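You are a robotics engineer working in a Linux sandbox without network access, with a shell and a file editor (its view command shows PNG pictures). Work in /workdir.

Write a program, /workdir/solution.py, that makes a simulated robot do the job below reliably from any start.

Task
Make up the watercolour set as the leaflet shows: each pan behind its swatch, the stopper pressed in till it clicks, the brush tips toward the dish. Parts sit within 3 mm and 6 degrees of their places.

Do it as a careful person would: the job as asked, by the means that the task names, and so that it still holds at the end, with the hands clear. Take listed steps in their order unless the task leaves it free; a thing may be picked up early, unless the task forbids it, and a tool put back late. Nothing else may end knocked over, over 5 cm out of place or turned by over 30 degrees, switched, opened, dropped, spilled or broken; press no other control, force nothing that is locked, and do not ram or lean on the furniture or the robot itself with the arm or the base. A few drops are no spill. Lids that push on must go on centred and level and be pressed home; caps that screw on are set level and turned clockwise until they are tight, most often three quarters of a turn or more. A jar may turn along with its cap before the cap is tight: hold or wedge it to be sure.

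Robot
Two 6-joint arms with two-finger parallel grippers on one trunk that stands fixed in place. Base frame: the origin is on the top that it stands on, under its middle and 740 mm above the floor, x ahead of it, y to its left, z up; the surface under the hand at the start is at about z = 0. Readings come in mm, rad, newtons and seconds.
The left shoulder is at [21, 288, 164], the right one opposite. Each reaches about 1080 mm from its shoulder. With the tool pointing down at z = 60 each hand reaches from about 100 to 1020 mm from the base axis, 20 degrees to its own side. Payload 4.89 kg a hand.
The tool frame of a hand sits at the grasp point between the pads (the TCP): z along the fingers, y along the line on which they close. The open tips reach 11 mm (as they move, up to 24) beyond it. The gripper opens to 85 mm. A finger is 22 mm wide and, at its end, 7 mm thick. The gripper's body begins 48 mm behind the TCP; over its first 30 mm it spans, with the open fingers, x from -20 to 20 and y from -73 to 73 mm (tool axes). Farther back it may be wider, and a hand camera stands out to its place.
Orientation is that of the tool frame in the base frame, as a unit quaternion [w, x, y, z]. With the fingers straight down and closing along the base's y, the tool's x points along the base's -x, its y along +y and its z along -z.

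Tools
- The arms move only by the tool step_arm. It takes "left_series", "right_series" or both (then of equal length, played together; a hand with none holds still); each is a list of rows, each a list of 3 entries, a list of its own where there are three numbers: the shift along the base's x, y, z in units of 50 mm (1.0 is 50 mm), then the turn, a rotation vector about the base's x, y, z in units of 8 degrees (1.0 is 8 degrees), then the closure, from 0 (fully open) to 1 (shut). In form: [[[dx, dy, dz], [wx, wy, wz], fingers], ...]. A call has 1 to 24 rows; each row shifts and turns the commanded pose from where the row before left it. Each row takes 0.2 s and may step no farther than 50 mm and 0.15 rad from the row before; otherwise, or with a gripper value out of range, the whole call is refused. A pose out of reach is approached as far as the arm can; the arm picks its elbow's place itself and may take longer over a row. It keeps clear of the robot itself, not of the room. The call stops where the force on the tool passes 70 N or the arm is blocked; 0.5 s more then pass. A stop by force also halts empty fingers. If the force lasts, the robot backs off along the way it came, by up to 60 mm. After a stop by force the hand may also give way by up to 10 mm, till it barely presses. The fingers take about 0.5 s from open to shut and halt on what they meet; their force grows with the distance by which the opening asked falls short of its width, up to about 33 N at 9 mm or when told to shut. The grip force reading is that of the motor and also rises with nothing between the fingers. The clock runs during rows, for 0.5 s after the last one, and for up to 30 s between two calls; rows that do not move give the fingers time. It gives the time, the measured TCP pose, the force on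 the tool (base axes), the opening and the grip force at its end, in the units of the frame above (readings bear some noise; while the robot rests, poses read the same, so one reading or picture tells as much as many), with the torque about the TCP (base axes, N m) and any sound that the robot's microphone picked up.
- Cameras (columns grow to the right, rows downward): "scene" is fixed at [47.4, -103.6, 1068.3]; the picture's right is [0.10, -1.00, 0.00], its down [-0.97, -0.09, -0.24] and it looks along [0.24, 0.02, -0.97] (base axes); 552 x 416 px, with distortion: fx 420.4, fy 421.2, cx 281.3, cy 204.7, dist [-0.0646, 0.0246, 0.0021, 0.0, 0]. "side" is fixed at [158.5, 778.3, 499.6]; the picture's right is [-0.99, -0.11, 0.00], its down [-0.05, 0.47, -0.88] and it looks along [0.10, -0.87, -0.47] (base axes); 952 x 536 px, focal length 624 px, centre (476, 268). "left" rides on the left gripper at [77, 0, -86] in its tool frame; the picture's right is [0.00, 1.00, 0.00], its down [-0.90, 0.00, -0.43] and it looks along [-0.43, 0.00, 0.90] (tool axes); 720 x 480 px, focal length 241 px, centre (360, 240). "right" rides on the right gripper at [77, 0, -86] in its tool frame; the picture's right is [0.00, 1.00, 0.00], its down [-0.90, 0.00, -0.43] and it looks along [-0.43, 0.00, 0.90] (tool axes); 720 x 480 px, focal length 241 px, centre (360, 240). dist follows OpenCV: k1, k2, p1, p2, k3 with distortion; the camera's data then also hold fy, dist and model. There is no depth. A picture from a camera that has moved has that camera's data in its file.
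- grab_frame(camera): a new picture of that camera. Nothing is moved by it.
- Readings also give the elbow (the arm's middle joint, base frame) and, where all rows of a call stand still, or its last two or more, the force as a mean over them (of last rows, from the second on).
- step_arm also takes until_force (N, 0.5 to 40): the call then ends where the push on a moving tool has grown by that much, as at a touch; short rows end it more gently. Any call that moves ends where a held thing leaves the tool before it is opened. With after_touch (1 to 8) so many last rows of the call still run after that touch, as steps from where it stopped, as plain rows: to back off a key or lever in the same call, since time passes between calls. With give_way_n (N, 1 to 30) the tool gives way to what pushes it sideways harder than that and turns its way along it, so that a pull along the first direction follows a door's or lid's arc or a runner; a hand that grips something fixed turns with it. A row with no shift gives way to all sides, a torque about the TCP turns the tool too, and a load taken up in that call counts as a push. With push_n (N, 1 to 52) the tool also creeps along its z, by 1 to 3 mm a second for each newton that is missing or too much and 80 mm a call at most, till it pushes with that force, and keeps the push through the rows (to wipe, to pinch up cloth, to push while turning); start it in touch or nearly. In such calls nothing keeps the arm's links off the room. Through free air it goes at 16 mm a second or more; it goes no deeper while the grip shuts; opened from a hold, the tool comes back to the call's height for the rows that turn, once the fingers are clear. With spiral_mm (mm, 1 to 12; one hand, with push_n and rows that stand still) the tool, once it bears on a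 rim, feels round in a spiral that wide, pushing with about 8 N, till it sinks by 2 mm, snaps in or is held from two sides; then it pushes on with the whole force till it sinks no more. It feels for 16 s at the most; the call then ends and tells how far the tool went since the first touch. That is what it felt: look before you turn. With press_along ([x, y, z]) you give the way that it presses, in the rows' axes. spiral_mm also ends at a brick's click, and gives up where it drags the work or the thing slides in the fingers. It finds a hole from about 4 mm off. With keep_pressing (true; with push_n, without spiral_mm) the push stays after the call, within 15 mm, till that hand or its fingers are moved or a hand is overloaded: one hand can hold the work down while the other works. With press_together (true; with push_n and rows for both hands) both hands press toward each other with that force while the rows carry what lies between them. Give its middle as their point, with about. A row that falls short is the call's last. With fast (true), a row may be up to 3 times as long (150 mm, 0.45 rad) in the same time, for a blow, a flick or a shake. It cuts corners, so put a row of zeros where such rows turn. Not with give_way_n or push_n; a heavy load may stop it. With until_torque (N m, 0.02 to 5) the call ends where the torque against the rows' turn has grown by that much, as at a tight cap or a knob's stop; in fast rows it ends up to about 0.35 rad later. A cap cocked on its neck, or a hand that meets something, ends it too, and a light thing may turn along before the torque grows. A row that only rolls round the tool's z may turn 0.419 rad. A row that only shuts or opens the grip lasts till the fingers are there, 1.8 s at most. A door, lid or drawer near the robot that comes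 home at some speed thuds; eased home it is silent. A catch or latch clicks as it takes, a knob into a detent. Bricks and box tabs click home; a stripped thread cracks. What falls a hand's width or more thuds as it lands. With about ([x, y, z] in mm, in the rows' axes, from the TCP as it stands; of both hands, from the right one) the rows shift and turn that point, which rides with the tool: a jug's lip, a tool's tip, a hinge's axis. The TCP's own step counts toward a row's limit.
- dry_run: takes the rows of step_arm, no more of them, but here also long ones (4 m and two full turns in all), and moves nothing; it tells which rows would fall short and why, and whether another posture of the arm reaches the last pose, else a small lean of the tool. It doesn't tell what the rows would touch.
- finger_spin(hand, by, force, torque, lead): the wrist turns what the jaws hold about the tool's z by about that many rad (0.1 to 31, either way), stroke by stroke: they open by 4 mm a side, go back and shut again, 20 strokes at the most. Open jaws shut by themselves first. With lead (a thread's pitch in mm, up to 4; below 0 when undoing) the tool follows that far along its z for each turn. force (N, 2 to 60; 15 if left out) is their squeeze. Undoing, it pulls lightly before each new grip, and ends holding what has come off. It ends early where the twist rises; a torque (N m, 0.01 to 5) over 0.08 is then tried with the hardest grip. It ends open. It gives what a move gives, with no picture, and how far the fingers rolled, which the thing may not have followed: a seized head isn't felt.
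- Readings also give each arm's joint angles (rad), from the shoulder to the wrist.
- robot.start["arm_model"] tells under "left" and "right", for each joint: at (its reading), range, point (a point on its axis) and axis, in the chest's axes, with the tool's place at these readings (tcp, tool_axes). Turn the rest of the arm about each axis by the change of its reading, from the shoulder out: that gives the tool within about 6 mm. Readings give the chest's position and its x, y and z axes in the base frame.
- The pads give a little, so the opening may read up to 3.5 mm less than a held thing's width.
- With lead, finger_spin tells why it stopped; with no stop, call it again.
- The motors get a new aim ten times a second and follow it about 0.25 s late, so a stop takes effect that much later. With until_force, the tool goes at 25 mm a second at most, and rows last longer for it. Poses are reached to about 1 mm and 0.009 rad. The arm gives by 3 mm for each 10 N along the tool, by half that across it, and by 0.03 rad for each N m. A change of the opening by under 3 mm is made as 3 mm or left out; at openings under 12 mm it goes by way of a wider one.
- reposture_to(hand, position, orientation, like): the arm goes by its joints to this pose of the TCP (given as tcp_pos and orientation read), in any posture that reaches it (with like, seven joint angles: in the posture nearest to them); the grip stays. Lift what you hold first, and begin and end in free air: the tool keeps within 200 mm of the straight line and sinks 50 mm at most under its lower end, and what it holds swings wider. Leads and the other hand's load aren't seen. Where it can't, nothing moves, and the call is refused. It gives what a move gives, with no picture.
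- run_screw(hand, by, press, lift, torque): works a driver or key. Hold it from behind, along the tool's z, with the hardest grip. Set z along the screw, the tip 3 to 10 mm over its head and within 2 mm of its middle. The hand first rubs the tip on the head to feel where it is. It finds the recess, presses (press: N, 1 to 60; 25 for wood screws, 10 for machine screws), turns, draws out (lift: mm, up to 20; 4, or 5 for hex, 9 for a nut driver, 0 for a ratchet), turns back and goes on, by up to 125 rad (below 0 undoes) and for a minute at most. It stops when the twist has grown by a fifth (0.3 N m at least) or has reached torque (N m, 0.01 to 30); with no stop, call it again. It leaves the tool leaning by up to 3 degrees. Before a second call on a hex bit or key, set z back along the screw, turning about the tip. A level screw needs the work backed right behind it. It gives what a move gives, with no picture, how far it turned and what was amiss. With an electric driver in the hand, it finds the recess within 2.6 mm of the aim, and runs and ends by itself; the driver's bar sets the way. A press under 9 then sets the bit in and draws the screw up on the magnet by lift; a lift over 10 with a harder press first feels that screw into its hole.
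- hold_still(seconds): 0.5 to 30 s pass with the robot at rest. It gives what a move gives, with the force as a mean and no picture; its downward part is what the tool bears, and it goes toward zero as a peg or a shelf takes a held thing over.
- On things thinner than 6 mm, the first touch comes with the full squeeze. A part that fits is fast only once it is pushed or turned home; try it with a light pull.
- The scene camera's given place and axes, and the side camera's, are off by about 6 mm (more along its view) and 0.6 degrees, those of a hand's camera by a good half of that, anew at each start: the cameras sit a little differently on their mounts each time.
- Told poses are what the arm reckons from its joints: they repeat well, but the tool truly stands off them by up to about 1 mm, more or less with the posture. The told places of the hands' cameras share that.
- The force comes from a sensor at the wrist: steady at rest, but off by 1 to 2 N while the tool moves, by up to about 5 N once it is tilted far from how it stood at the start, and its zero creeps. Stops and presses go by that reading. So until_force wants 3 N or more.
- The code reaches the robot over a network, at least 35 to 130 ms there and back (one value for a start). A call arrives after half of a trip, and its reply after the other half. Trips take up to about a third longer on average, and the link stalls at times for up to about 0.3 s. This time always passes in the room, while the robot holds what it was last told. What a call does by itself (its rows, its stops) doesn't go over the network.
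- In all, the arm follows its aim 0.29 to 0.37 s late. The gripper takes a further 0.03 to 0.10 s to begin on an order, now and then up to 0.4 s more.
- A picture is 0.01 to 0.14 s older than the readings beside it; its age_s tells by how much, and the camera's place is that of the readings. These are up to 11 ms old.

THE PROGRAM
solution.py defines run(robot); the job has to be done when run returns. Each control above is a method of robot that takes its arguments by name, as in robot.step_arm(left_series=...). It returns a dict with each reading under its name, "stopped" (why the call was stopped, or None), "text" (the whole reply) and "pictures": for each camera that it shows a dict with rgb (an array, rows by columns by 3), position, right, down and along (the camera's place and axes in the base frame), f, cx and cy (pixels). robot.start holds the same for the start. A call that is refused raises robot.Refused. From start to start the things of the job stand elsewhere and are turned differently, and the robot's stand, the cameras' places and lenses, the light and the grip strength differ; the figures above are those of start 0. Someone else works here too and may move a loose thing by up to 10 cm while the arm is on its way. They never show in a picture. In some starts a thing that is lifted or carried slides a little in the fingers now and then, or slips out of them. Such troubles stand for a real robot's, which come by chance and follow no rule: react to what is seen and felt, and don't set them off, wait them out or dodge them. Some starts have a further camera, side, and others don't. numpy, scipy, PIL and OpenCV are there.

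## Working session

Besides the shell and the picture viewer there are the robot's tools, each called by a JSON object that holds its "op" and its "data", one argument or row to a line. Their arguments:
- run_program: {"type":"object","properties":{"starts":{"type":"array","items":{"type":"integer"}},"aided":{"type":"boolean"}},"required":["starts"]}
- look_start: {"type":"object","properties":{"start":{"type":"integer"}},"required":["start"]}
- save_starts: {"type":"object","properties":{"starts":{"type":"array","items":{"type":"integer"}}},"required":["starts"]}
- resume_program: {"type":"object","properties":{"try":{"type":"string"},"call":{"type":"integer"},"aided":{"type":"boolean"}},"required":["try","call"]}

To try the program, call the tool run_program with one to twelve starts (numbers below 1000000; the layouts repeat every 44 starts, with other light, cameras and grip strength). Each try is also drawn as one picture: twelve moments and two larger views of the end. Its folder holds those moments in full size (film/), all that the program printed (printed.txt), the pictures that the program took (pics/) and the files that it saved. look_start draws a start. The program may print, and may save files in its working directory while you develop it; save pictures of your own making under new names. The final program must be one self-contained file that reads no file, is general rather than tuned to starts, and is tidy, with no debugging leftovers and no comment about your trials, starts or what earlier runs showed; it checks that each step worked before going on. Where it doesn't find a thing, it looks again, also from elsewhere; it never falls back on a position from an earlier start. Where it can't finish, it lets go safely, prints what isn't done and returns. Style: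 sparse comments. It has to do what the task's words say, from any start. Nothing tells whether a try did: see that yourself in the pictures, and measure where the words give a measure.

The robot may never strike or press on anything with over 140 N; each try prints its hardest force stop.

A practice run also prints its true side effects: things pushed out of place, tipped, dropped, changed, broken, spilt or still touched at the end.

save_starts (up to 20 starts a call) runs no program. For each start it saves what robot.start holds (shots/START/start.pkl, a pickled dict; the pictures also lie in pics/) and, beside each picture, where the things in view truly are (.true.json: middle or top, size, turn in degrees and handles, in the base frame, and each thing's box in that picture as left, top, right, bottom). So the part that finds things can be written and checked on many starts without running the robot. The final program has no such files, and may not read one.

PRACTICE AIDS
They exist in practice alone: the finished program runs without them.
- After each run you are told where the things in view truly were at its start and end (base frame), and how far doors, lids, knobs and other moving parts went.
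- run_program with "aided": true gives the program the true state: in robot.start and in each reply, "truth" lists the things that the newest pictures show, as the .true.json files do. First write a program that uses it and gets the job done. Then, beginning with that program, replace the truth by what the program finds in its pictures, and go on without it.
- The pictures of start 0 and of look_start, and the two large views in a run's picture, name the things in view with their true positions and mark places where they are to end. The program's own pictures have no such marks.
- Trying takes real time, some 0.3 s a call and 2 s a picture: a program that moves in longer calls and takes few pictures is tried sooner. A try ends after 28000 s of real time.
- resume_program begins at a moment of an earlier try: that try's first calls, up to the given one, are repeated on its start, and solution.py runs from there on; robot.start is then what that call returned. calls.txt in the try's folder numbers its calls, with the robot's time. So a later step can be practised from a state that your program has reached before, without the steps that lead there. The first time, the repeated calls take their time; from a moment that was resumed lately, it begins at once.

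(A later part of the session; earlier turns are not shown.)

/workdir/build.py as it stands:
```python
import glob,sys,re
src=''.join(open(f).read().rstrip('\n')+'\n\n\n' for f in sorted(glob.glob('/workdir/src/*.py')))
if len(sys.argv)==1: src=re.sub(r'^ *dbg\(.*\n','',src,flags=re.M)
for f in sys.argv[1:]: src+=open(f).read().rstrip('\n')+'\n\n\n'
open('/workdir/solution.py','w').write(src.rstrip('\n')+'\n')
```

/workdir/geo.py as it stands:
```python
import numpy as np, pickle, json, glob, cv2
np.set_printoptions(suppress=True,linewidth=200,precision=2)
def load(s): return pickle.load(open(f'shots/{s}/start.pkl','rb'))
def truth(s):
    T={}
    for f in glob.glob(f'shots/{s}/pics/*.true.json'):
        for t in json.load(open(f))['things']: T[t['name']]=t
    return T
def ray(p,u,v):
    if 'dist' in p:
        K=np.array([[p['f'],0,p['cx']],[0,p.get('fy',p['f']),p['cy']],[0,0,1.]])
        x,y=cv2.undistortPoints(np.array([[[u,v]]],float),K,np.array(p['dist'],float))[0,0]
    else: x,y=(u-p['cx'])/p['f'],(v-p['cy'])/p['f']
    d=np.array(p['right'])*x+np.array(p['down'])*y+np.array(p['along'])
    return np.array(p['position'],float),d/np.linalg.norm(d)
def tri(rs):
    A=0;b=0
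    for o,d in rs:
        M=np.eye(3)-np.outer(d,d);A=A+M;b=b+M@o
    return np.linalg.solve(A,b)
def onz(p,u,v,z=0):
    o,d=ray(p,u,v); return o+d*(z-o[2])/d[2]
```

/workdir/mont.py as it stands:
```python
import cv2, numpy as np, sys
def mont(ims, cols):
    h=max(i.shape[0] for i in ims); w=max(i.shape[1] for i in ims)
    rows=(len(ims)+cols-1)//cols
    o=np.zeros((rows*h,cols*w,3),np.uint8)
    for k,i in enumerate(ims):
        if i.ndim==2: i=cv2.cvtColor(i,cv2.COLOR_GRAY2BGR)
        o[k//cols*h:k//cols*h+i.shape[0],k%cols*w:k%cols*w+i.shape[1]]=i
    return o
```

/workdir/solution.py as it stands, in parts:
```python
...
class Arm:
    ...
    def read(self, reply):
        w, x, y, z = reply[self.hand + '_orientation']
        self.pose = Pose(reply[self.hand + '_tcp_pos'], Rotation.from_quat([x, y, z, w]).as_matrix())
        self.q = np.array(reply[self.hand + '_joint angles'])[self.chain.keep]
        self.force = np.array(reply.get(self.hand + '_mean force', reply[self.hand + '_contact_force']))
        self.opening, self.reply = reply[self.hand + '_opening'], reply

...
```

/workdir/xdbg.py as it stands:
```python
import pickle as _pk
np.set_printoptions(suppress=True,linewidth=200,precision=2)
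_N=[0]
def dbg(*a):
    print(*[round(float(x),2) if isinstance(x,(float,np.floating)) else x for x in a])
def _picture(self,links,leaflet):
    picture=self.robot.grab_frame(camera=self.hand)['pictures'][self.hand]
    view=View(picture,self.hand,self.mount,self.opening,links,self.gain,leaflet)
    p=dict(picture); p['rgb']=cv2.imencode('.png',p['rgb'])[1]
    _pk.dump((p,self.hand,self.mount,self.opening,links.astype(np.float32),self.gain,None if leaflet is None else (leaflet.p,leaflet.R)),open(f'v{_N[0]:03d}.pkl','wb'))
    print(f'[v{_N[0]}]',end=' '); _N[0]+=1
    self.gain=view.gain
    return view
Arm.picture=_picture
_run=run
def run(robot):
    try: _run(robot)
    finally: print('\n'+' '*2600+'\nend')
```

```bash
cd /workdir && cat src/h_eyes.py src/i_job.py
```

```text
# Camera places for the left hand, as x, y, z, yaw and lean in degrees; the right hand's are mirrored.
SURVEY = [(290, 300, 310, 0, -25), (290, 290, 300, 0, 5), (290, 60, 300, 0, 5), (250, 20, 300, 0, -25),
          (300, -70, 230, 60, -8), (300, 70, 230, -80, -8)]
TABLE = (-40, -620, 680, 560)


def window_round(point, reach):
    return point[0] - reach, point[1] - reach, point[0] + reach, point[1] + reach


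def nearest_views(views, point, count=4):
    point = np.asarray(point, float)
    return sorted((v for v in views if v.sees(point[None])[0]), key=lambda v: norm(v.C - point))[:count]


class Body:
    """Both arms in the room: moving about and looking."""

    def __init__(self, robot):
        self.arms = [Arm(robot, hand) for hand in HANDS]
        self.active, self.room = self.arms[0], Room()

    def other(self, arm):
        return self.arms[arm is self.arms[0]]

    def travel(self, arm, goal, opening=None, but=(), load=None, step=49):
        widest = arm.opening if opening is None else max(opening, arm.opening)
        legs = Space(self.room, arm, self.other(arm).body(), widest, but, load).route(arm.pose, goal, arm.q)
        if legs is None:
            raise Trouble(f'no free way for the {arm.hand} hand')
        for i, leg in enumerate(legs):
            arm.reach(*leg, step=step, opening=opening if i or len(legs) == 1 else None, hold=i == len(legs) - 1)
        if not legs:
            arm.move(opening=opening, hold=2)

    def park(self, arm, park=0):
        if arm.parked != park:
            try:
                self.travel(arm, arm.parks[park])
            except Trouble:
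                other = self.other(arm)
                self.travel(other, other.parks[0])
                other.parked = 0
                self.travel(arm, arm.parks[park])
            arm.parked = park

    def use(self, arm, park=0):
        self.park(self.other(arm), park)
        self.active = arm

    def usable_parks(self, arm):
        """The places where the other arm can wait, its present one first, each with the room it takes."""
        other = self.other(arm)
        space = Space(self.room, other, arm.body()[:5], FULL_OPENING)
        order = sorted(range(len(other.parks)), key=lambda k: k != other.parked)
        return [(k, other.body(other.parks[k])) for k in order if space.fits(other.parks[k]) > 0]

    def look(self, arm):
        links = np.r_[arm.chain.links(arm.q)[:Chain.WRIST.start], self.other(arm).body(), MAST]
        return arm.picture(links, self.room.leaflet)

    def look_round(self):
        views = []
        for arm in (self.active, self.other(self.active)):
            self.use(arm)
            for x, y, z, yaw, lean in SURVEY:
                pose = camera_pose((x, y * arm.side, z), math.radians(yaw * arm.side), math.radians(lean))
                try:
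                    self.travel(arm, pose, FULL_OPENING)
                    views.append(self.look(arm))
                except Trouble as trouble:
                    print(f'One view left out: {trouble}')
        return views

    def look_at(self, point, distance, earlier=()):
        """A picture of a point from where it is in plain sight, and not from the side of the earlier views."""
        options = []
        for arm in self.arms:
            park, others = self.usable_parks(arm)[0]
            space = Space(self.room, arm, others, FULL_OPENING)
            for yaw, lean in itertools.product(np.arange(12) * PI / 6, np.radians([-22, -5, 12])):
                sight = rz(yaw) @ [math.sin(CAMERA_TILT + lean), 0, -math.cos(CAMERA_TILT + lean)]
                pose = camera_pose(point - distance * sight, yaw, lean)
                q = arm.chain.inverse(pose)
                if q is None or space.spare(q, pose).min() < 0:
                    continue
                line = np.c_[point - np.linspace(25, distance, 12)[:, None] * sight, np.full(12, 15)]
                if min(gap(line, np.r_[others, MAST, arm.chain.links(q)[:Chain.WRIST.start]]),
                       self.room.leaflet_gap(line) + 10) < 0:
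                    continue
                alike = max((unit(point - v.C) @ sight for v in earlier), default=0)
                cost = np.abs(q - arm.q).max() + 2 * (arm is not self.active) + 12 * max(alike - 0.8, 0) + lean
                options.append((cost, arm, park, pose))
        for _, arm, park, pose in sorted(options, key=lambda o: o[0])[:6]:
            try:
                self.use(arm, park)
                self.travel(arm, pose, FULL_OPENING)
                return [self.look(arm)]
            except Trouble:
                continue
        return []

    def survey(self):
        """Finds the tray, the cameras' true mounts, the leaflet, the walls and the parts."""
        room, views, tray = self.room, [], None
        for _ in range(2):
            views += self.look_round()
            tray = find_tray(views)
            if tray is not None:
                break
        else:
            raise Trouble('the tray was not found')
        tray, mounts = calibrate(views, tray, {arm.hand: arm.mount for arm in self.arms})
        for arm in self.arms:
            arm.mount = mounts[arm.hand]
        room.set_tray(tray)
        room.leaflet = find_leaflet(views)
        for view in views:
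            view.leaflet = room.leaflet
            view.set_mount(view.mount)
        room.far, room.right = find_bounds(views)
        for part, colour in zip(room.parts, swatch_colours(views, tray)):
            part.colour = colour
        self.take_stock(views, TABLE, first=True)
        for part in room.parts:
            if part.kind is BRUSH and part.pose is not None and part.pose.p[2] > 0:
                room.add_stand(part.pose)

    def sightings(self, kind, views, window, first):
        """Loose things of one kind, each as its quality, pose and colour."""
        room, found = self.room, []
        levels = [0.0, STAND_FLOOR] if kind is BRUSH or not first else [0.0]
        for z in levels:
            for pose in kind.spot(views, window, z, 30 if kind is PAN else 8):
                if room.leaflet is not None and room.leaflet_gap(np.r_[pose.p[:2], 0, 0][None]) < 3:
                    continue
                if room.on_tray(pose.p) != (z > 0) and (kind is not BRUSH or room.on_tray(pose.p)):
                    continue
                near = nearest_views(views, pose(kind.seen_at * UP))
                colour = mean_colour(near, pose(kind.paint))
                fit = kind.fit(near, pose, colour)
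                if fit.support > 0.45 and fit.count > 20:
                    found.append((fit.support, fit.pose, colour))
        distinct = []
        for sighting in sorted(found, key=lambda s: -s[0]):
            if all(norm(sighting[1].p[:2] - s[1].p[:2]) > 14 for s in distinct):
                distinct.append(sighting)
        return distinct

    def take_stock(self, views, window, first=False):
        """Brings the places of the loose parts in a window up to date."""
        def inside(part):
            return part.pose is None or ((part.pose.p[:2] > window[:2]) & (part.pose.p[:2] < window[2:])).all()

        for kind in KINDS:
            alike = [p for p in self.room.parts if p.kind is kind]
            wanted = [p for p in alike if not p.placed and inside(p)]
            if not wanted:
                continue
            taken = [p.pose.p[:2] for p in alike if p not in wanted]
            found = [s for s in self.sightings(kind, views, window, first)
                     if all(norm(s[1].p[:2] - xy) > 12 for xy in taken)]
            cost = np.full((len(wanted), len(found) + len(wanted)), 1.0)
            for (i, part), (j, (quality, pose, colour)) in itertools.product(enumerate(wanted), enumerate(found)):
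                cost[i, j] = 0.5 * (1 - quality) + (3 * colour_gap(colour, part.colour) if kind is PAN else 0)
                if part.pose is not None:
                    cost[i, j] += 0.05 * min(norm(pose.p - part.pose.p) / 50, 1) - 0.1
            for i, j in zip(*linear_sum_assignment(cost)):
                part = wanted[i]
                if j < len(found):
                    part.pose = found[j][1]
                    dbg('stock', part.name, part.pose.p, np.degrees(part.pose.yaw), found[j][0], cost[i, j])
                elif part.pose is not None and len(nearest_views(views, part.pose(kind.size[2] * UP))) > 1:
                    part.pose = None

    def search(self, part, near=None):
        """Looks for a part round the place where it was last, then all over the table."""
        part.pose = None
        if near is not None:
            point, views = np.r_[near[:2], 10], []
            for distance in (230, 230, 290):
                views += self.look_at(point, distance, views)
                if len(views) > 1:
                    self.take_stock(views, window_round(point, 150))
                    if part.pose is not None:
                        return
        views = self.look_round()
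        self.take_stock(views, TABLE)
        for x, y in itertools.product((70, 200, 540), (-420, -250, -100, 100, 250, 400)):
            if part.pose is not None:
                return
            point = np.array([x, y, 10.0])
            more = self.look_at(point, 240)
            views += more
            if more:
                self.take_stock(nearest_views(views, point, 3), window_round(point, 130))
        if part.pose is None:
            raise Trouble(f'the {part.name} was not found')
LEANS = [np.radians(group) for group in ([0], [-12, 12], [-24, 22], [-36], [-48])]
LOOK_FROM, HOVER = 42.0, 16.0


@dataclass
class Grasp:
    arm: Arm
    park: int
    turn: float
    lean: float
    opening: float
    goal: Pose
    held: Pose = None
    bias: Pose = None

    @property
    def key(self):
        return self.arm.hand, round(self.turn, 2), round(self.lean, 2)


class Job(Body):
    """Picks each part up and sets it into its place."""

    def ways_round(self, kind, goal):
        turns = {0: np.arange(12) * PI / 6, PI: (0, PI), 2 * PI: (0,)}[kind.period]
        return [goal @ flat(0, 0, 0, turn) for turn in turns]

    def grips(self, part, leans, banned):
        """The ways to grip a part where it lies, best first."""
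        kind, options = part.kind, []
        for arm in self.arms:
            parks, spaces = self.usable_parks(arm), {}
            for turn, lean in itertools.product(kind.turns, leans):
                tool = part.pose @ kind.hold(turn, lean)
                stops = [(arm.chain.inverse(p), p) for p in (tool, backed_off(tool, LOOK_FROM))]
                if any(q is None for q, _ in stops):
                    continue
                for (park, others), slack in itertools.product(parks, (13, 7)):
                    opening = kind.width(turn) + slack
                    if (park, opening) not in spaces:
                        spaces[park, opening] = Space(self.room, arm, others, opening, [part])
                    spare = min(spaces[park, opening].spare(q, p, 1).min() for q, p in stops)
                    grasp = Grasp(arm, park, turn, lean, opening, None)
                    if spare > 0 and grasp.key not in banned:
                        cost = (1.5 * (arm is not self.active) + (park != parks[0][0]) + 0.15 * (13 - slack)
                                - 0.2 * min(spare, 5) + 0.3 * abs(stops[0][0][5])
                                + (kind.period and abs(math.sin(turn))) + norm(tool.p - arm.chain.point[0]) / 500)
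                        options.append((cost, grasp, others))
                        break
        return [option[1:] for option in sorted(options, key=lambda o: o[0])]

    def plan(self, part, goals, banned):
        """A grip that also lets the part be carried to one of the goals and be let go there."""
        kind = part.kind
        but = [p for p in self.room.parts if p is part or (kind is STOPPER and p.kind is POT)]
        for leans in LEANS:
            for grasp, others in self.grips(part, leans, banned)[:10]:
                arm, hold = grasp.arm, kind.hold(grasp.turn, grasp.lean)
                space = Space(self.room, arm, others, kind.width(grasp.turn) + 6, but)
                loaded = Space(self.room, arm, others, kind.width(grasp.turn), [part], self.load(part, hold.inv()))
                start = self.lifted(part.pose @ hold)
                roll = arm.chain.inverse(part.pose @ hold)[5]
                for goal in goals:
                    options = []
                    for pose in self.ways_round(kind, goal):
                        tool = pose @ hold
                        q = arm.chain.inverse(tool)
                        if q is not None and space.spare(q, tool, 0.2).min() > 0:
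                            off = norm(tool(CAMERA_AT)[:2] - self.room.tray((-25, 20, 0))[:2])
                            options.append((0.2 * abs(q[5] - roll) + max(off, 60) / 60, pose))
                    for _, pose in sorted(options, key=lambda o: o[0])[:2]:
                        if loaded.route(start, (pose @ hold).shifted(HOVER * UP)) is not None:
                            grasp.goal = pose
                            return grasp
        return None

    @staticmethod
    def lifted(tool):
        return backed_off(tool, 24).shifted(3 * UP)

    @staticmethod
    def load(part, held):
        """Spheres round a held part, with room for it to slide down a little."""
        spheres = part.kind.spheres()
        spheres[:, 2] -= 4
        return carry(held, spheres)

    def take(self, part, grasp):
        arm, kind = grasp.arm, part.kind
        hold, width = kind.hold(grasp.turn, grasp.lean), kind.width(grasp.turn)
        self.use(arm, grasp.park)
        self.travel(arm, backed_off(part.pose @ hold, LOOK_FROM), grasp.opening)
        view = self.look(arm)
        fit = kind.fit([view], part.pose, part.colour, reaches=(6, 3, 2))
        dbg('pre', part.name, fit.support, fit.count, fit.pose.p - part.pose.p)
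        if fit.support < 0.55 or (kind is PAN and colour_gap(mean_colour([view], fit.pose(kind.paint)), part.colour) > 0.3):
            raise Trouble(f'the {part.name} is not where it was')
        part.pose = fit.pose if kind.period else Pose(fit.pose.p, part.pose.R)
        tool = (part.pose @ hold).shifted(arm.pose.p - view.tool.p)
        arm.reach(backed_off(tool, 24), step=25)
        if arm.move(tool, step=5, until_force=6):
            raise Trouble(f'the fingers met something at the {part.name}')
        arm.settle(tool, 0.8, 2)
        dbg('at', arm.pose.p - tool.p)
        arm.move(opening=0, hold=3)
        dbg('grip', arm.opening, arm.force)
        if abs(arm.opening - width + 0.7) > 3:
            raise Trouble(f'the fingers missed the {part.name}')
        view = self.look(arm)
        fit = kind.fit([view], part.pose, part.colour)
        if fit.support < 0.5:
            raise Trouble(f'the {part.name} does not sit well in the fingers')
        part.pose = fit.pose
        grasp.held, grasp.bias = view.tool.inv() @ fit.pose, flat(0, 0)
        grasp.bias = self.in_hand(view, part, grasp).pose.inv() @ fit.pose
        dbg('held', fit.support, grasp.held.p, 'bias', grasp.bias.p, np.degrees(rotvec(grasp.bias.R)))

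    def in_hand(self, view, part, grasp):
        """The held part in a picture. It can slide down between the pads, and swing about the line between them."""
        start, axes = view.tool @ grasp.held @ grasp.bias.inv(), rz(heading(view.tool))
        leeway = (0.03, 0.3, 4, 0.003, 0.03, 0.01 if part.kind.period else 1e-4)
        fits = []
        for slide in (0, 4, 8, 12):
            fits.append(part.kind.fit([view], start.shifted(-slide * UP), part.colour, leeway, (5, 3, 2), axes))
            if fits[-1].support > 0.8:
                break
        fit = max(fits, key=lambda f: f.support)
        fit.pose = fit.pose @ grasp.bias
        return fit

    def check_held(self, part, grasp):
        if abs(grasp.arm.opening - part.kind.width(grasp.turn) + 0.7) > 3.5:
            raise Trouble(f'the {part.name} slipped out of the fingers')

    def carry_over(self, part, grasp):
        arm = grasp.arm
        tool = arm.aim
        arm.reach(tool.shifted(3 * UP), self.lifted(tool), step=12)
        self.check_held(part, grasp)
        self.travel(arm, (grasp.goal @ grasp.held.inv()).shifted(HOVER * UP), None, [part],
                    self.load(part, grasp.held), 36)
        self.check_held(part, grasp)

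    def see_tray(self, view, near):
        """The tray as this very picture shows it."""
        room = self.room
        for part in room.parts:
            if part.placed and view.local(part.pose.p)[2] > 40:
                view.hide(part.pose(part.kind.hull()))
        edges = tray_edges()
        edges = edges[norm(room.tray(edges[:, :3]) - near) < 170]
        for reaches in ((4, 2, 2), (10, 6, 3, 2)):
            fit = fit_pose([view], lambda v, p: edges, room.tray, (3, 3, 1, 0.004, 0.004, 0.02), reaches,
                           pivot=room.tray.inv()(near))
            if fit.support > 0.7:
                break
        dbg('  tray', fit.support, fit.count, fit.pose.p - room.tray.p, np.degrees(fit.pose.yaw - room.tray.yaw))
        if fit.support < 0.55:
            raise Trouble('the tray is not where it was')
        room.set_tray(fit.pose)
        return fit.pose

    def put(self, part, grasp, place):
        """Sets the held part into its place, given in the tray's frame."""
        arm, kind = grasp.arm, part.kind
        for attempt in range(7):
            self.check_held(part, grasp)
            view = self.look(arm)
            fit = self.in_hand(view, part, grasp)
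            if fit.support < 0.45:
                raise Trouble(f'the {part.name} has turned in the fingers')
            view.hide(fit.pose(kind.hull()))
            goal = self.see_tray(view, self.room.tray(place.p)) @ place
            goal = goal @ flat(0, 0, 0, 0 if kind.period else (goal.inv() @ fit.pose).yaw)
            rel = goal.inv() @ fit.pose
            dbg('  hand', fit.support, 'slid', (grasp.held.inv() @ view.tool.inv() @ fit.pose).p, np.degrees(rotvec((grasp.held.inv() @ view.tool.inv() @ fit.pose).R)), 'rel', rel.p, np.degrees(rotvec(rel.R)))
            seat = goal @ fit.pose.inv() @ arm.pose
            above = seat.shifted((kind.entry + 2) * UP)
            if attempt:
                arm.reach(arm.aim.at_height(above.p[2]))
            arm.settle(above, 0.35)
            miss = arm.pose.p - above.p
            if attempt in (3, 5):
                arm.move(hold=3, push_n=8, spiral_mm=3)
            else:
                stopped = arm.move(arm.aim.shifted(-(kind.entry + 4.5) * UP), step=2, until_force=7)
            dbg('  down', attempt, 'miss', miss, 'end', arm.pose.p - seat.p, arm.force, (arm.reply['stopped'] or '')[:18], arm.reply.get('sound'))
            self.check_held(part, grasp)
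            if arm.pose.p[2] - seat.p[2] < kind.entry - 3.2:
                return seat
        raise Trouble(f'the {part.name} does not go into its place')

    def press_home(self, arm, seat):
        arm.move(arm.aim.shifted(-18 * UP), step=1.5, until_force=36)
        dbg('press', arm.pose.p - seat.p, arm.force, arm.reply['text'].split('chest axes')[1][50:], list(arm.reply))

    def let_go(self, part, grasp):
        arm = grasp.arm
        arm.move(opening=part.kind.width(grasp.turn) + 6, hold=3)
        arm.reach(backed_off(arm.aim, 14), backed_off(arm.aim, LOOK_FROM), step=14, hold=1)

    def seated(self, part, view):
        """Whether a part is seen in its place."""
        part.placed = False
        guess = self.room.tray @ part.place
        fit = part.kind.fit([view], guess, part.colour)
        view.hide(fit.pose(part.kind.hull()))
        off = (self.see_tray(view, guess.p) @ part.place).inv() @ fit.pose
        dbg('seated', part.name, fit.support, fit.count, off.p, np.degrees(off.yaw))
        return fit.support > 0.5 and norm(off.p[:2]) < 2.2 and (not part.kind.period or abs(off.yaw) < 0.07)

    def fetch(self, part, banned):
        if part.pose is None:
            self.search(part)
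        grasp = self.plan(part, [self.room.tray @ part.place], banned)
        if grasp is None:
            raise Trouble(f'there is no way to grip the {part.name}')
        dbg('plan', part.name, grasp.key, grasp.park, grasp.opening, grasp.arm.reply['t'])
        place = self.room.tray.inv() @ grasp.goal
        self.take(part, grasp)
        self.carry_over(part, grasp)
        seat = self.put(part, grasp, place)
        if part.kind is STOPPER:
            self.press_home(grasp.arm, seat)
        self.let_go(part, grasp)
        part.pose = self.room.tray @ part.place
        if not self.seated(part, self.look(grasp.arm)):
            raise Trouble(f'the {part.name} does not sit in its place')
        part.placed = True

    def make_up(self):
        self.survey()
        for part in self.room.parts:
            banned = set()
            for _ in range(2):
                try:
                    self.fetch(part, banned)
                    break
                except Trouble as trouble:
                    print(f'{part.name}: {trouble}')
                    arm = self.active
                    where = arm.pose.p
                    arm.move(opening=min(FULL_OPENING, max(arm.opening, 20) + 10), hold=3)
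                    arm.move(backed_off(arm.pose, 50))
                    try:
                        self.search(part, where)
                    except Trouble as trouble:
                        print(trouble)
                        break
        for arm in self.arms:
            self.park(arm)
        print('Not done:', [p.name for p in self.room.parts if not p.placed])


def run(robot):
    Job(robot).make_up()
```

```bash
cd /workdir && python build.py xdbg.py && python -c "import ast;ast.parse(open('solution.py').read())" && cat dev.py
```

```text
import glob,pickle,sys,time
for f in sorted(glob.glob('/workdir/src/*.py')): exec(compile(open(f).read(),f,'exec'))
import geo
from mont import mont
np.set_printoptions(suppress=True,linewidth=200,precision=2)
def L(f): return pickle.load(open(f,'rb'))
def save(f,im): cv2.imwrite(f,np.clip(im,0,255).astype(np.uint8)[...,::-1] if im.ndim==3 else np.clip(im,0,255).astype(np.uint8))
RUNS={0:'runs/005_start0'}; RUNS.update({s:f'runs/006_start{s}' for s in (1,5,9,11,14,15,19,20,25,30)})
def survey_views(s):
    d=geo.load(s); ch={h:Chain(d['arm_model'][h],d['chest position'],d['chest axes']) for h in HANDS}; V=[]; gain={}
    q={h:ch[h].inverse(Pose([380,400 if h=='left' else -380,330],pointing_down())) for h in HANDS}; park=dict(q)
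    for k in range(12):
        h=HANDS[k//6]; p=L(f'{RUNS[s]}/s{k}.pkl'); v=View(p,h,np.zeros(6),85,MAST,gain.get(h)); gain[h]=v.gain
        qq=dict(park); qq[h]=q[h]=ch[h].inverse(v.tool); v.links=np.r_[ch['left'].links(qq['left']),ch['right'].links(qq['right']),MAST]; V.append(v)
    return V
def cal_views(s):
    V=survey_views(s); p,yaw,m=L('cal.pkl')[s]
    for v in V: v.set_mount(m[v.hand])
    return V,flat(p[0],p[1],0,yaw),m
def img_of(T): return np.clip(T.rgb*120,0,255).astype(np.uint8)[::-1].copy()
def dbg(*a): print(*[round(float(x),2) if isinstance(x,(float,np.floating)) else x for x in a])
def RV(run,k):
    p,h,m,o,l,g,lf=L(glob.glob(f'runs/{run}/v{k:03d}.pkl')[0]); p['rgb']=cv2.imdecode(p['rgb'],1)
    return View(p,h,m,o,l.astype(float),g,None if lf is None else Pose(*lf))
def vis(v): return (255*np.clip(v.img/2.1,0,1)**0.8).astype(np.uint8)
```

{"op": "run_program", "data": {
  "starts": [0]
}}

```text
start 0: the program ran to its end; ended at 687 s after 464 calls; force stops 0; side effects: none; picture: runs/010_start0/film.png
truly, at the start (base frame, mm): yellow paint pan middle [303.0, 108.0, 8.0], turned -90.0 degrees; orange paint pan middle [125.0, 102.0, 8.0], turned -122.0 degrees; red paint pan middle [378.0, 218.0, 8.0], turned -89.0 degrees; pink paint pan middle [309.0, 328.0, 8.0], turned -88.0 degrees; purple paint pan middle [343.0, 125.0, 8.0], turned -180.0 degrees; blue paint pan middle [359.0, 334.0, 8.0], turned -121.0 degrees; teal paint pan middle [243.0, 168.0, 8.0], turned -89.0 degrees; green paint pan middle [371.0, 169.0, 8.0], turned -94.0 degrees; beige paint pan middle [178.0, 176.0, 8.0], turned -57.0 degrees; brown paint pan middle [246.0, 262.0, 8.0], turned -127.0 degrees; grey paint pan middle [110.0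, 35.0, 8.0], turned -86.0 degrees; black paint pan middle [226.0, 114.0, 8.0], turned -68.0 degrees; mixing dish middle [236.0, -353.0, 9.0], turned -178.0 degrees; water pot middle [250.0, -463.0, 21.0], turned 8.0 degrees; brush rest middle [260.0, -232.0, 12.0], turned -28.0 degrees; small cane brush middle [393.0, -302.0, 24.0], turned -90.0 degrees
truly, at the end (base frame, mm): yellow paint pan middle [369.0, 58.0, 20.0], turned -90.0 degrees; orange paint pan middle [369.0, 31.0, 20.0], turned 91.0 degrees; red paint pan middle [369.0, 4.0, 20.0], turned -90.0 degrees; pink paint pan middle [369.0, -23.0, 20.0], turned -90.0 degrees; purple paint pan middle [369.0, -50.0, 20.0], turned 90.0 degrees; blue paint pan middle [369.0, -77.0, 20.0], turned 89.0 degrees; teal paint pan middle [317.0, 58.0, 20.0], turned -90.0 degrees; green paint pan middle [317.0, 31.0, 20.0], turned -90.0 degrees; beige paint pan middle [317.0, 4.0, 20.0], turned -90.0 degrees; brown paint pan middle [317.0, -23.0, 20.0], turned -90.0 degrees; grey paint pan middle [317.0, -50.0, 20.0], turned -89.0 degrees; black paint pan middle [317.0, -77.0, 20.0], turned 90.0 degrees; mixing dish middle [236.0, -353.0, 9.0], turned -178.0 degrees; water pot middle [353.0, -138.0, 33.0], turned -53.0 degrees; brush rest middle [252.0, 38.0, 24.0], turned 90.0 degrees; small cane brush middle [267.0, -15.0, 36.0], turned -90.0 degrees
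                                                                                                                                                                                                                                                                                                                                                                                                                                                                                                                                                                                                                                                                                                                                                                                                                                                                                                                                                                                                                                                                                                                                                                                                                                                                                                                                                                                                                                                                                                                                                                                                                                                                                                                                                                                                                                                                                                                                                                                                                                                                                                                                                                                                                                                                                                                                                                                                                                                                                                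                                                                                               
end
```

```bash
cd /workdir && cut -c1-230 runs/010_start0/printed.txt | grep -v '^ *$'
```

```text
[v0] [v1] [v2] [v3] [v4] [v5] [v6] [v7] [v8] [v9] [v10] [v11] stock yellow pan [302.98 108.9    0.  ] 90.38 0.74 0.29
stock orange pan [125.33 102.65  -0.  ] 57.99 0.89 0.33
stock red pan [378.63 218.33   0.  ] 91.54 0.95 0.4
stock pink pan [308.82 328.97   0.  ] 92.57 1.0 0.08
stock purple pan [343.69 125.55  -0.  ] 0.12 0.75 0.27
stock blue pan [358.77 334.89   0.  ] 58.76 1.0 0.34
stock teal pan [243.12 168.42   0.  ] 91.07 0.98 0.1
stock green pan [371.47 169.23   0.  ] 86.24 0.81 0.18
stock beige pan [177.85 176.77   0.  ] 123.13 0.95 0.03
stock brown pan [245.94 262.72   0.  ] 53.55 0.95 0.12
stock grey pan [110.37  35.48   0.  ] 93.75 0.74 0.17
stock black pan [226.33 114.2    0.  ] 111.64 0.87 0.22
stock left rest [ 260.6  -230.87    0.  ] 152.31 0.99 0.01
stock right rest [  99.06 -147.93   -0.  ] 7.97 0.94 0.03
stock dish [ 237.11 -352.32    0.  ] -1.41 0.97 0.02
stock pot [ 250.29 -461.61   -0.  ] 1.11 0.99 0.01
stock stopper [ 326.56 -369.02    0.  ] -4.16 0.67 0.16
stock back brush [ 394.06 -301.06   18.  ] -89.75 0.91 0.05
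stock front brush [ 438.11 -301.03   18.  ] -89.89 0.86 0.07
plan yellow pan ('right', 0, np.float64(0.0)) 0 44.0 39.5
[v12] pre yellow pan 1.0 50 [-0.54  0.12 -0.  ]
at [0.26 0.15 0.62]
grip 31.2 [1.37 0.02 5.2 ]
[v13] held 1.0 [ 0.07 -0.06 31.45] bias [ 0.23 -0.05  0.53] [-0.02 -2.14 -0.09]
[v14]   tray 0.99 406 [-0.58  0.33  0.1 ] 0.03
  hand 1.0 slid [-0.01  0.02  0.03] [-0.01  0.06  0.04] rel [ 0.26 -0.71 15.9 ] [-0.19  0.08 -0.03]
  down 0 miss [0.04 0.13 0.3 ] end [0.14 0.13 0.2 ] [0.2 0.1 1.5] stopped in row 6 ( None
[v15]   tray 0.99 437 [-0.03 -0.12 -0.01] 0.02
seated yellow pan 0.94 47 [ 0.04 -0.13  0.09] -0.5
plan orange pan ('right', 3.14, np.float64(0.0)) 0 44.0 69.4
[v16] pre orange pan 1.0 50 [-0.64 -0.33 -0.  ]
at [ 0.17 -0.16  0.34]
grip 31.2 [0.19 0.14 1.02]
[v17] held 1.0 [-0.12  0.04 30.61] bias [-0.11  0.    0.19] [-0.01  0.93 -0.05]
[v18]   tray 0.99 429 [ 0.2   0.   -0.14] 0.01
  hand 1.0 slid [ 0.09  0.17 -0.08] [ 0.   -0.78 -0.06] rel [-0.71  0.15 16.06] [ 0.09 -0.94  0.33]
  down 0 miss [ 0.13  0.14 -0.43] end [ 0.33 -0.06  0.37] [0.4 0.1 1.4] stopped in row 6 ( None
[v19]   tray 0.99 445 [-0.2   0.14 -0.14] 0.01
seated orange pan 1.0 50 [-0.04  0.2   0.28] 0.48
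plan red pan ('right', 0, np.float64(0.0)) 0 44.0 102.8
[v20] pre red pan 0.96 48 [-0.46  0.55 -0.  ]
at [0.26 0.34 0.39]
grip 31.2 [0.98 0.26 2.38]
[v21] held 0.9 [ 0.22 -0.26 30.48] bias [ 0.3  -0.09  0.67] [-0.01 -2.86 -0.17]
[v22]   tray 1.0 388 [ 0.17 -0.03 -0.24] -0.0
  hand 1.0 slid [-0.01  0.   -0.07] [-0.01  0.14  0.14] rel [ 0.26  0.37 15.95] [-0.13  0.13 -0.13]
  down 0 miss [-0.02 -0.16 -0.35] end [0.18 0.04 0.35] [0.  0.1 1.7] stopped in row 6 ( None
[v23]   tray 1.0 434 [ 0.08 -0.34 -0.01] 0.0
seated red pan 1.0 50 [ 0.14 -0.06  0.08] -0.41
plan pink pan ('right', 0, np.float64(0.0)) 0 44.0 124.8
[v24] pre pink pan 1.0 50 [-0.45 -0.13 -0.  ]
at [ 0.26 -0.05  0.39]
grip 30.8 [ 0.1  -0.27  2.84]
[v25] held 1.0 [ 0.3  -0.   30.99] bias [ 0.13 -0.02  0.24] [ 0.01 -1.14  0.01]
[v26]   tray 0.99 351 [-0.23  0.09  0.  ] -0.0
  hand 1.0 slid [-0.04  0.01 -0.05] [-0.01  0.38  0.15] rel [ 0.36 -0.2  15.56] [-0.03  0.14 -0.04]
  down 0 miss [ 0.3  -0.24  0.16] end [-0.2   0.16  0.06] [0.4 0.1 1.7] stopped in row 6 ( None
[v27]   tray 0.99 404 [ 0.18  0.26 -0.14] 0.04
seated pink pan 1.0 50 [ 0.03 -0.13  0.14] 0.58
plan purple pan ('right', 0, np.float64(0.0)) 0 44.0 150.2
[v28] pre purple pan 1.0 50 [-0.39  0.27 -0.  ]
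at [0.19 0.27 0.19]
grip 30.8 [0.42 0.03 0.77]
[v29] held 1.0 [ 0.11  0.07 30.55] bias [0.06 0.01 0.1 ] [-0.   -0.55 -0.05]
[v30]   tray 1.0 379 [ 0.22 -0.23 -0.08] -0.09
  hand 1.0 slid [-0.03 -0.01 -0.04] [ 0.02  0.21 -0.29] rel [-1.13  0.51 16.06] [ 0.05  0.21 -0.35]
  down 0 miss [ 0.87  0.22 -0.44] end [0.67 0.22 4.86] [-0.2  0.1  1. ] stopped in row 5 ( None
[v31]   tray 1.0 359 [ 0.03 -0.17 -0.18] 0.02
  hand 1.0 slid [ 0. -0.  0.] [ 0.01 -0.04 -0.13] rel [-0.28  0.94  5.2 ] [ 0.03 -0.   -0.19]
  down 1 miss [ 0.03 -0.51 -0.1 ] end [ 0.23 -0.01  0.3 ] [0.3 0.3 0.7] stopped in row 6 ( None
[v32]   tray 1.0 442 [-0.03  0.01 -0.1 ] 0.01
seated purple pan 1.0 50 [0.15 0.17 0.1 ] -0.11
plan blue pan ('right', 0, np.float64(0.0)) 0 44.0 182.5
[v33] pre blue pan 1.0 50 [-4.24  0.25 -0.  ]
at [-0.56 -0.35  0.16]
grip 30.8 [0.11 0.14 0.97]
[v34] held 1.0 [ 0.13  0.26 30.5 ] bias [0.18 0.03 0.34] [-0.01 -1.56 -0.06]
[v35]   tray 0.97 349 [-0.23 -0.02 -0.16] -0.05
  hand 1.0 slid [ 0.13 -0.05  0.09] [ 0.   -1.19 -0.16] rel [-0.35 -0.04 15.88] [-0.05 -1.44 -0.52]
  down 0 miss [ 0.37  0.03 -0.01] end [0.37 0.03 0.29] [0.5 0.5 1.6] stopped in row 6 ( None
[v36]   tray 1.0 391 [ 0.45 -0.16 -0.04] 0.06
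seated blue pan 1.0 50 [-0.21 -0.01  0.  ] -0.63
plan teal pan ('right', 0, np.float64(0.0)) 0 44.0 216.3
[v37] pre teal pan 0.96 48 [-0.66  0.08 -0.  ]
at [-0.36  0.13  0.6 ]
grip 31.2 [-0.03  0.25  0.86]
[v38] held 1.0 [ 0.24 -0.16 30.89] bias [ 0.17 -0.05  0.38] [-0.02 -1.57  0.02]
[v39]   tray 0.98 328 [-0.3   0.73 -0.19] -0.02
  hand 1.0 slid [ 0.   -0.03  0.01] [ 0.   -0.04 -0.03] rel [ 0.07 -0.57 16.12] [ 0.13 -0.2   0.57]
  down 0 miss [-0.34 -0.34 -0.28] end [-0.14 -0.04 -0.08] [-0.4 -0.7  6.3]  None
[v40]   tray 0.99 348 [-0.15 -0.02 -0.16] 0.05
seated teal pan 0.94 47 [-0.12 -0.05  0.22] 0.31
plan green pan ('right', 0, np.float64(0.0)) 0 44.0 246.2
[v41] pre green pan 1.0 50 [-0.4  0.2 -0. ]
at [-0.32 -0.2  -0.06]
grip 31.2 [-0.01  0.44  0.67]
[v42] held 1.0 [ 0.11 -0.14 30.02] bias [ 0.18 -0.03  0.32] [ 0.   -1.59 -0.1 ]
[v43]   tray 0.99 321 [-0.21 -0.08 -0.1 ] -0.02
  hand 1.0 slid [-0.1   0.02 -0.22] [ 0.    0.87 -0.  ] rel [ 1.01 -0.59 15.6 ] [-0.12  0.64  0.45]
  down 0 miss [ 0.14 -0.84 -0.79] end [ 0.24 -0.34  0.21] [0.2 0.8 1.2] stopped in row 6 ( None
[v44]   tray 0.99 344 [ 0.08 -0.17 -0.05] 0.01
seated green pan 1.0 50 [ 0.33 -0.05  0.05] 0.19
plan beige pan ('right', 0, np.float64(0.0)) 0 44.0 268.4
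[v45] pre beige pan 1.0 50 [-0.44  0.05 -0.  ]
at [ 0.35 -0.22  0.01]
grip 31.2 [0.42 0.3  0.49]
[v46] held 1.0 [-0.62  0.08 30.11] bias [ 0.07 -0.01  0.13] [ 0.   -0.62 -0.04]
[v47]   tray 0.99 278 [ 0.01  0.2  -0.15] 0.02
  hand 1.0 slid [-0.08  0.01 -0.19] [ 0.    0.69 -0.13] rel [ 0.92  0.2  15.87] [ 0.15  0.68 -0.1 ]
  down 0 miss [-0.02 -0.11 -0.51] end [0.28 0.29 0.09] [ 0.7 -0.2  0.9] stopped in row 6 ( None
[v48]   tray 0.99 324 [-0.01 -0.13 -0.01] -0.04
seated beige pan 1.0 50 [-0.04  0.21  0.03] -0.41
plan brown pan ('right', 0, np.float64(0.0)) 0 44.0 290.1
[v49] pre brown pan 1.0 50 [-0.3   0.41 -0.  ]
at [ 0.07 -0.04  0.21]
grip 30.8 [0.09 0.34 0.43]
[v50] held 1.0 [ 0.18  0.19 30.23] bias [0.16 0.02 0.32] [-0.   -1.45 -0.02]
[v51]   tray 0.97 255 [-0.25 -0.07  0.15] 0.0
  hand 1.0 slid [-0.02 -0.02 -0.06] [ 0.    0.2  -0.01] rel [ 1.28 -0.11 15.48] [-0.32 -0.16  0.28]
  down 0 miss [-0.35  0.4  -0.32] end [-0.05 -0.2  -0.22] [-1.2 -0.7  6.5]  None
[v52]   tray 1.0 299 [0.44 0.14 0.03] -0.05
seated brown pan 0.88 44 [ 0.11  0.01 -0.  ] 0.2
plan grey pan ('right', 0, np.float64(-0.21)) 0 44.0 315.0
[v53] pre grey pan 1.0 50 [-0.64 -0.07 -0.  ]
at [-0.21  0.27 -0.7 ]
grip 31.2 [-0.26  0.54  1.  ]
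[v54] held 0.98 [-2.14  0.16 31.49] bias [0.06 0.   0.16] [ 0.   -0.54  0.03]
[v55]   tray 1.0 252 [-0.18  0.   -0.21] 0.06
  hand 1.0 slid [-0.   -0.03 -0.  ] [-0.    0.04  0.05] rel [ 0.15 -0.75 15.71] [ 0.09 -0.09  0.61]
  down 0 miss [-0.14  0.31  0.02] end [-0.24  0.21  0.22] [0.1 0.6 1.2] stopped in row 6 ( None
[v56]   tray 1.0 315 [ 0.19  0.03 -0.  ] -0.05
seated grey pan 1.0 50 [-0.17 -0.01  0.01] 0.91
plan black pan ('right', 0, np.float64(0.0)) 0 44.0 336.0
[v57] pre black pan 1.0 50 [-0.55  0.15 -0.  ]
at [0.59 0.31 0.11]
grip 31.2 [0.35 0.14 0.17]
[v58] held 1.0 [ 0.36 -0.05 29.78] bias [ 0.21 -0.04  0.38] [ 0.01 -1.89  0.06]
[v59]   tray 0.99 256 [ 0.12 -0.41 -0.  ] 0.04
  hand 1.0 slid [0.09 0.01 0.01] [ 0.01 -0.84 -0.12] rel [-0.15  0.66 15.73] [-0.1  -1.19 -0.09]
  down 0 miss [-0.11 -0.21  0.55] end [-0.11 -0.31  0.05] [0.5 0.2 1.5] stopped in row 6 ( None
[v60]   tray 1.0 316 [-0.14 -0.08  0.15] 0.01
seated black pan 1.0 50 [ 0.18 -0.12 -0.2 ] 0.24
plan pot ('right', np.float64(6.02), np.float64(-0.21)) 0 53.0 364.8
[v61] pre pot 0.9 86 [ 0.16 -0.03  0.  ]
at [0.28 0.07 0.46]
grip 39.6 [ 0.41 -0.08  0.44]
[v62] held 0.67 [-6.07  0.08 42.68] bias [ 0.08 -0.04  0.23] [-0.07 -0.26 -0.  ]
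[v63]   tray 1.0 219 [ 0.25 -0.08  0.  ] 0.03
  hand 0.71 slid [ 0.06  0.02 -0.16] [-0.04 -0.15  0.  ] rel [ 0.19 -0.01 16.13] [-0.08 -0.23  0.  ]
  down 0 miss [-0.07  0.24 -0.06] end [ 0.33  0.34 -0.56] [0.6 0.3 0.7] stopped in row 6 ( None
[v64]   tray 1.0 229 [-0.1   0.07 -0.05] 0.01
seated pot 0.88 84 [-0.53 -0.17 -0.17] 0.16
plan dish ('left', np.float64(5.24), np.float64(0.0)) 0 61.0 22.4
dish: no free way for the left hand
[v65] [v66] [v67] [v68] [v69] [v70] [v71] [v72] [v73] [v74] [v75] [v76] [v77] [v78] [v79] stock left rest [ 260.69 -230.85    0.  ] 152.33 0.99 -0.09
stock right rest [  99.23 -147.86   -0.  ] 7.9 0.99 -0.09
stock dish [ 237.24 -352.26    0.  ] 0.38 0.98 0.01
stock stopper [ 326.77 -368.91    0.  ] 2.14 0.67 0.07
stock back brush [ 394.22 -300.92   18.  ] -89.64 0.91 -0.06
stock front brush [ 438.13 -300.85   18.  ] -90.11 0.87 -0.04
plan dish ('left', np.float64(4.97), np.float64(0.0)) 0 61.0 427.9
dish: no free way for the left hand
[v80] [v81] [v82] [v83] [v84] [v85] [v86] [v87] [v88] [v89] [v90] [v91] [v92] [v93] [v94] stock left rest [ 260.49 -230.9     0.  ] 152.31 0.99 -0.1
stock right rest [  99.06 -147.82   -0.  ] 7.84 0.98 -0.09
stock dish [ 237.06 -352.34    0.  ] -2.06 0.97 0.01
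stock stopper [ 326.57 -368.97    0.  ] -8.55 0.71 0.05
stock back brush [ 394.01 -301.06   18.  ] -89.72 0.88 -0.04
stock front brush [ 438.04 -300.94   18.  ] -89.93 0.83 -0.02
plan stopper ('right', np.float64(6.02), np.float64(0.0)) 0 53.0 503.5
[v95] pre stopper 0.54 27 [-0.14  0.84  0.  ]
stopper: the stopper is not where it was
[v96] [v97] stock dish [ 237.17 -352.27   -0.  ] 0.51 0.89 -0.04
stock stopper [ 326.14 -368.24   -0.  ] 3.71 0.69 0.16
stock back brush [ 394.11 -301.17   18.  ] -90.07 0.83 -0.01
plan stopper ('right', np.float64(6.02), np.float64(0.0)) 0 53.0 519.7
[v98] pre stopper 0.4 20 [ 0.23 -0.48  0.  ]
stopper: the stopper is not where it was
[v99] [v100] stock dish [ 237.26 -352.12   -0.  ] -0.42 0.91 -0.05
stock stopper [ 326.38 -368.09   -0.  ] 3.79 0.77 0.12
stock back brush [ 394.2  -301.25   18.  ] -90.04 0.83 -0.02
[v101] [v102] [v103] [v104] [v105] [v106] [v107] [v108] [v109] [v110] [v111] [v112] stock left rest [ 260.46 -230.96    0.  ] 152.28 0.99 0.01
stock right rest [  98.95 -147.97   -0.  ] 7.96 0.93 -0.07
stock dish [ 237.03 -352.45    0.  ] -3.11 0.94 -0.07
stock stopper [ 326.72 -368.96    0.  ] -9.49 0.69 0.05
stock back brush [ 394.06 -301.12   18.  ] -89.68 0.91 -0.06
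stock front brush [ 438.17 -300.91   18.  ] -90.0 0.84 -0.02
plan left rest ('left', 3.14, np.float64(0.0)) 0 75.0 568.3
[v113] pre left rest 1.0 70 [ 0.36 -0.02  0.  ]
at [ 0.11  0.35 -0.06]
grip 62.0 [-0.37  0.65  1.72]
[v114] held 1.0 [ 0.01 -0.37 26.37] bias [ 0.1  -0.   -0.16] [ 0.   -0.66 -0.02]
[v115]   tray 0.97 173 [0.32 0.38 0.22] -0.09
  hand 1.0 slid [ 0.37  0.   -0.18] [ 0.   -2.46 -0.04] rel [ 0.09  0.2  16.24] [-0.14 -2.37 -0.16]
  down 0 miss [ 0.36 -0.49  0.58] end [ 0.36 -0.29  0.18] [-0.1 -0.4  1.4] stopped in row 6 ( None
[v116]   tray 0.98 204 [-0.03  0.14 -0.08] 0.01
seated left rest 1.0 70 [-0.02  0.15  0.2 ] 0.01
plan right rest ('left', -1.57, np.float64(0.0)) 0 27.0 600.7
[v117] pre right rest 1.0 70 [ 0.18  0.21 -0.  ]
at [-0.05 -0.03  0.19]
grip 14.0 [-0.11  0.54  0.78]
[v118] held 1.0 [-0.46 -0.19 32.91] bias [-0.01  0.03 -0.06] [ 0.2  -0.   -0.02]
[v119]   tray 1.0 247 [ 0.11 -0.35  0.51] 0.04
  hand 1.0 slid [-0.04  0.04  0.1 ] [ 0.29 -0.01  0.05] rel [-0.44  0.47 16.6 ] [ 0.15 -0.04  0.14]
  down 0 miss [-0.57  0.33 -0.1 ] end [-0.57  0.03 -0.2 ] [-0.4  0.3  0.6] stopped in row 6 ( None
[v120]   tray 1.0 252 [-0.13 -0.16  0.37] 0.01
seated right rest 1.0 70 [-0.17 -0.01 -0.13] 0.11
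plan back brush ('left', 0, np.float64(0.0)) 0 25.0 632.1
[v121] pre back brush 0.87 108 [-0.12 -0.85 -0.  ]
at [ 0.33 -0.    0.31]
grip 11.6 [-0.31  0.49  0.58]
[v122] held 0.82 [-22.2   -0.28  20.4 ] bias [-0.02  0.04  0.1 ] [ 0.   -0.29  0.04]
[v123]   tray 0.98 150 [ 0.19 -0.28  0.31] -0.03
  hand 0.72 slid [-0.03 -0.05 -0.43] [ 0.   -0.54  0.01] rel [-0.25  0.73 15.87] [-0.26 -0.62  0.16]
  down 0 miss [-0.11  0.05 -0.06] end [-0.11  0.05 -0.46] [-1.3  1.9  6.9]  None
[v124]   tray 0.98 183 [-0.19  0.43  0.5 ] 0.01
seated back brush 0.77 95 [-0.19  0.17 -0.42] 0.36
plan front brush ('left', 0, np.float64(0.0)) 0 25.0 658.3
[v125] pre front brush 0.94 116 [-0.35 -0.96 -0.  ]
at [ 0.15 -0.61 -0.46]
grip 11.6 [-0.31 -0.01  0.54]
[v126] held 0.85 [-22.51  -0.22  19.38] bias [-0.01  0.01 -0.  ] [ 0.   -0.14  0.02]
[v127]   tray 0.96 132 [ 0.18 -0.21  0.36] -0.03
  hand 0.8 slid [-0.01  0.06 -0.18] [-0.01 -0.18 -0.06] rel [-0.36  1.41 16.68] [-0.14 -0.33  0.35]
  down 0 miss [ 0.14  0.25 -0.15] end [-0.06  0.25 -0.45] [0.2 1.  0.9] stopped in row 6 ( None
[v128]   tray 0.99 162 [-0.05  0.19  0.55] 0.02
seated front brush 0.81 101 [-0.86 -0.05 -0.24] -0.25
Not done: ['dish', 'stopper']
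end
```

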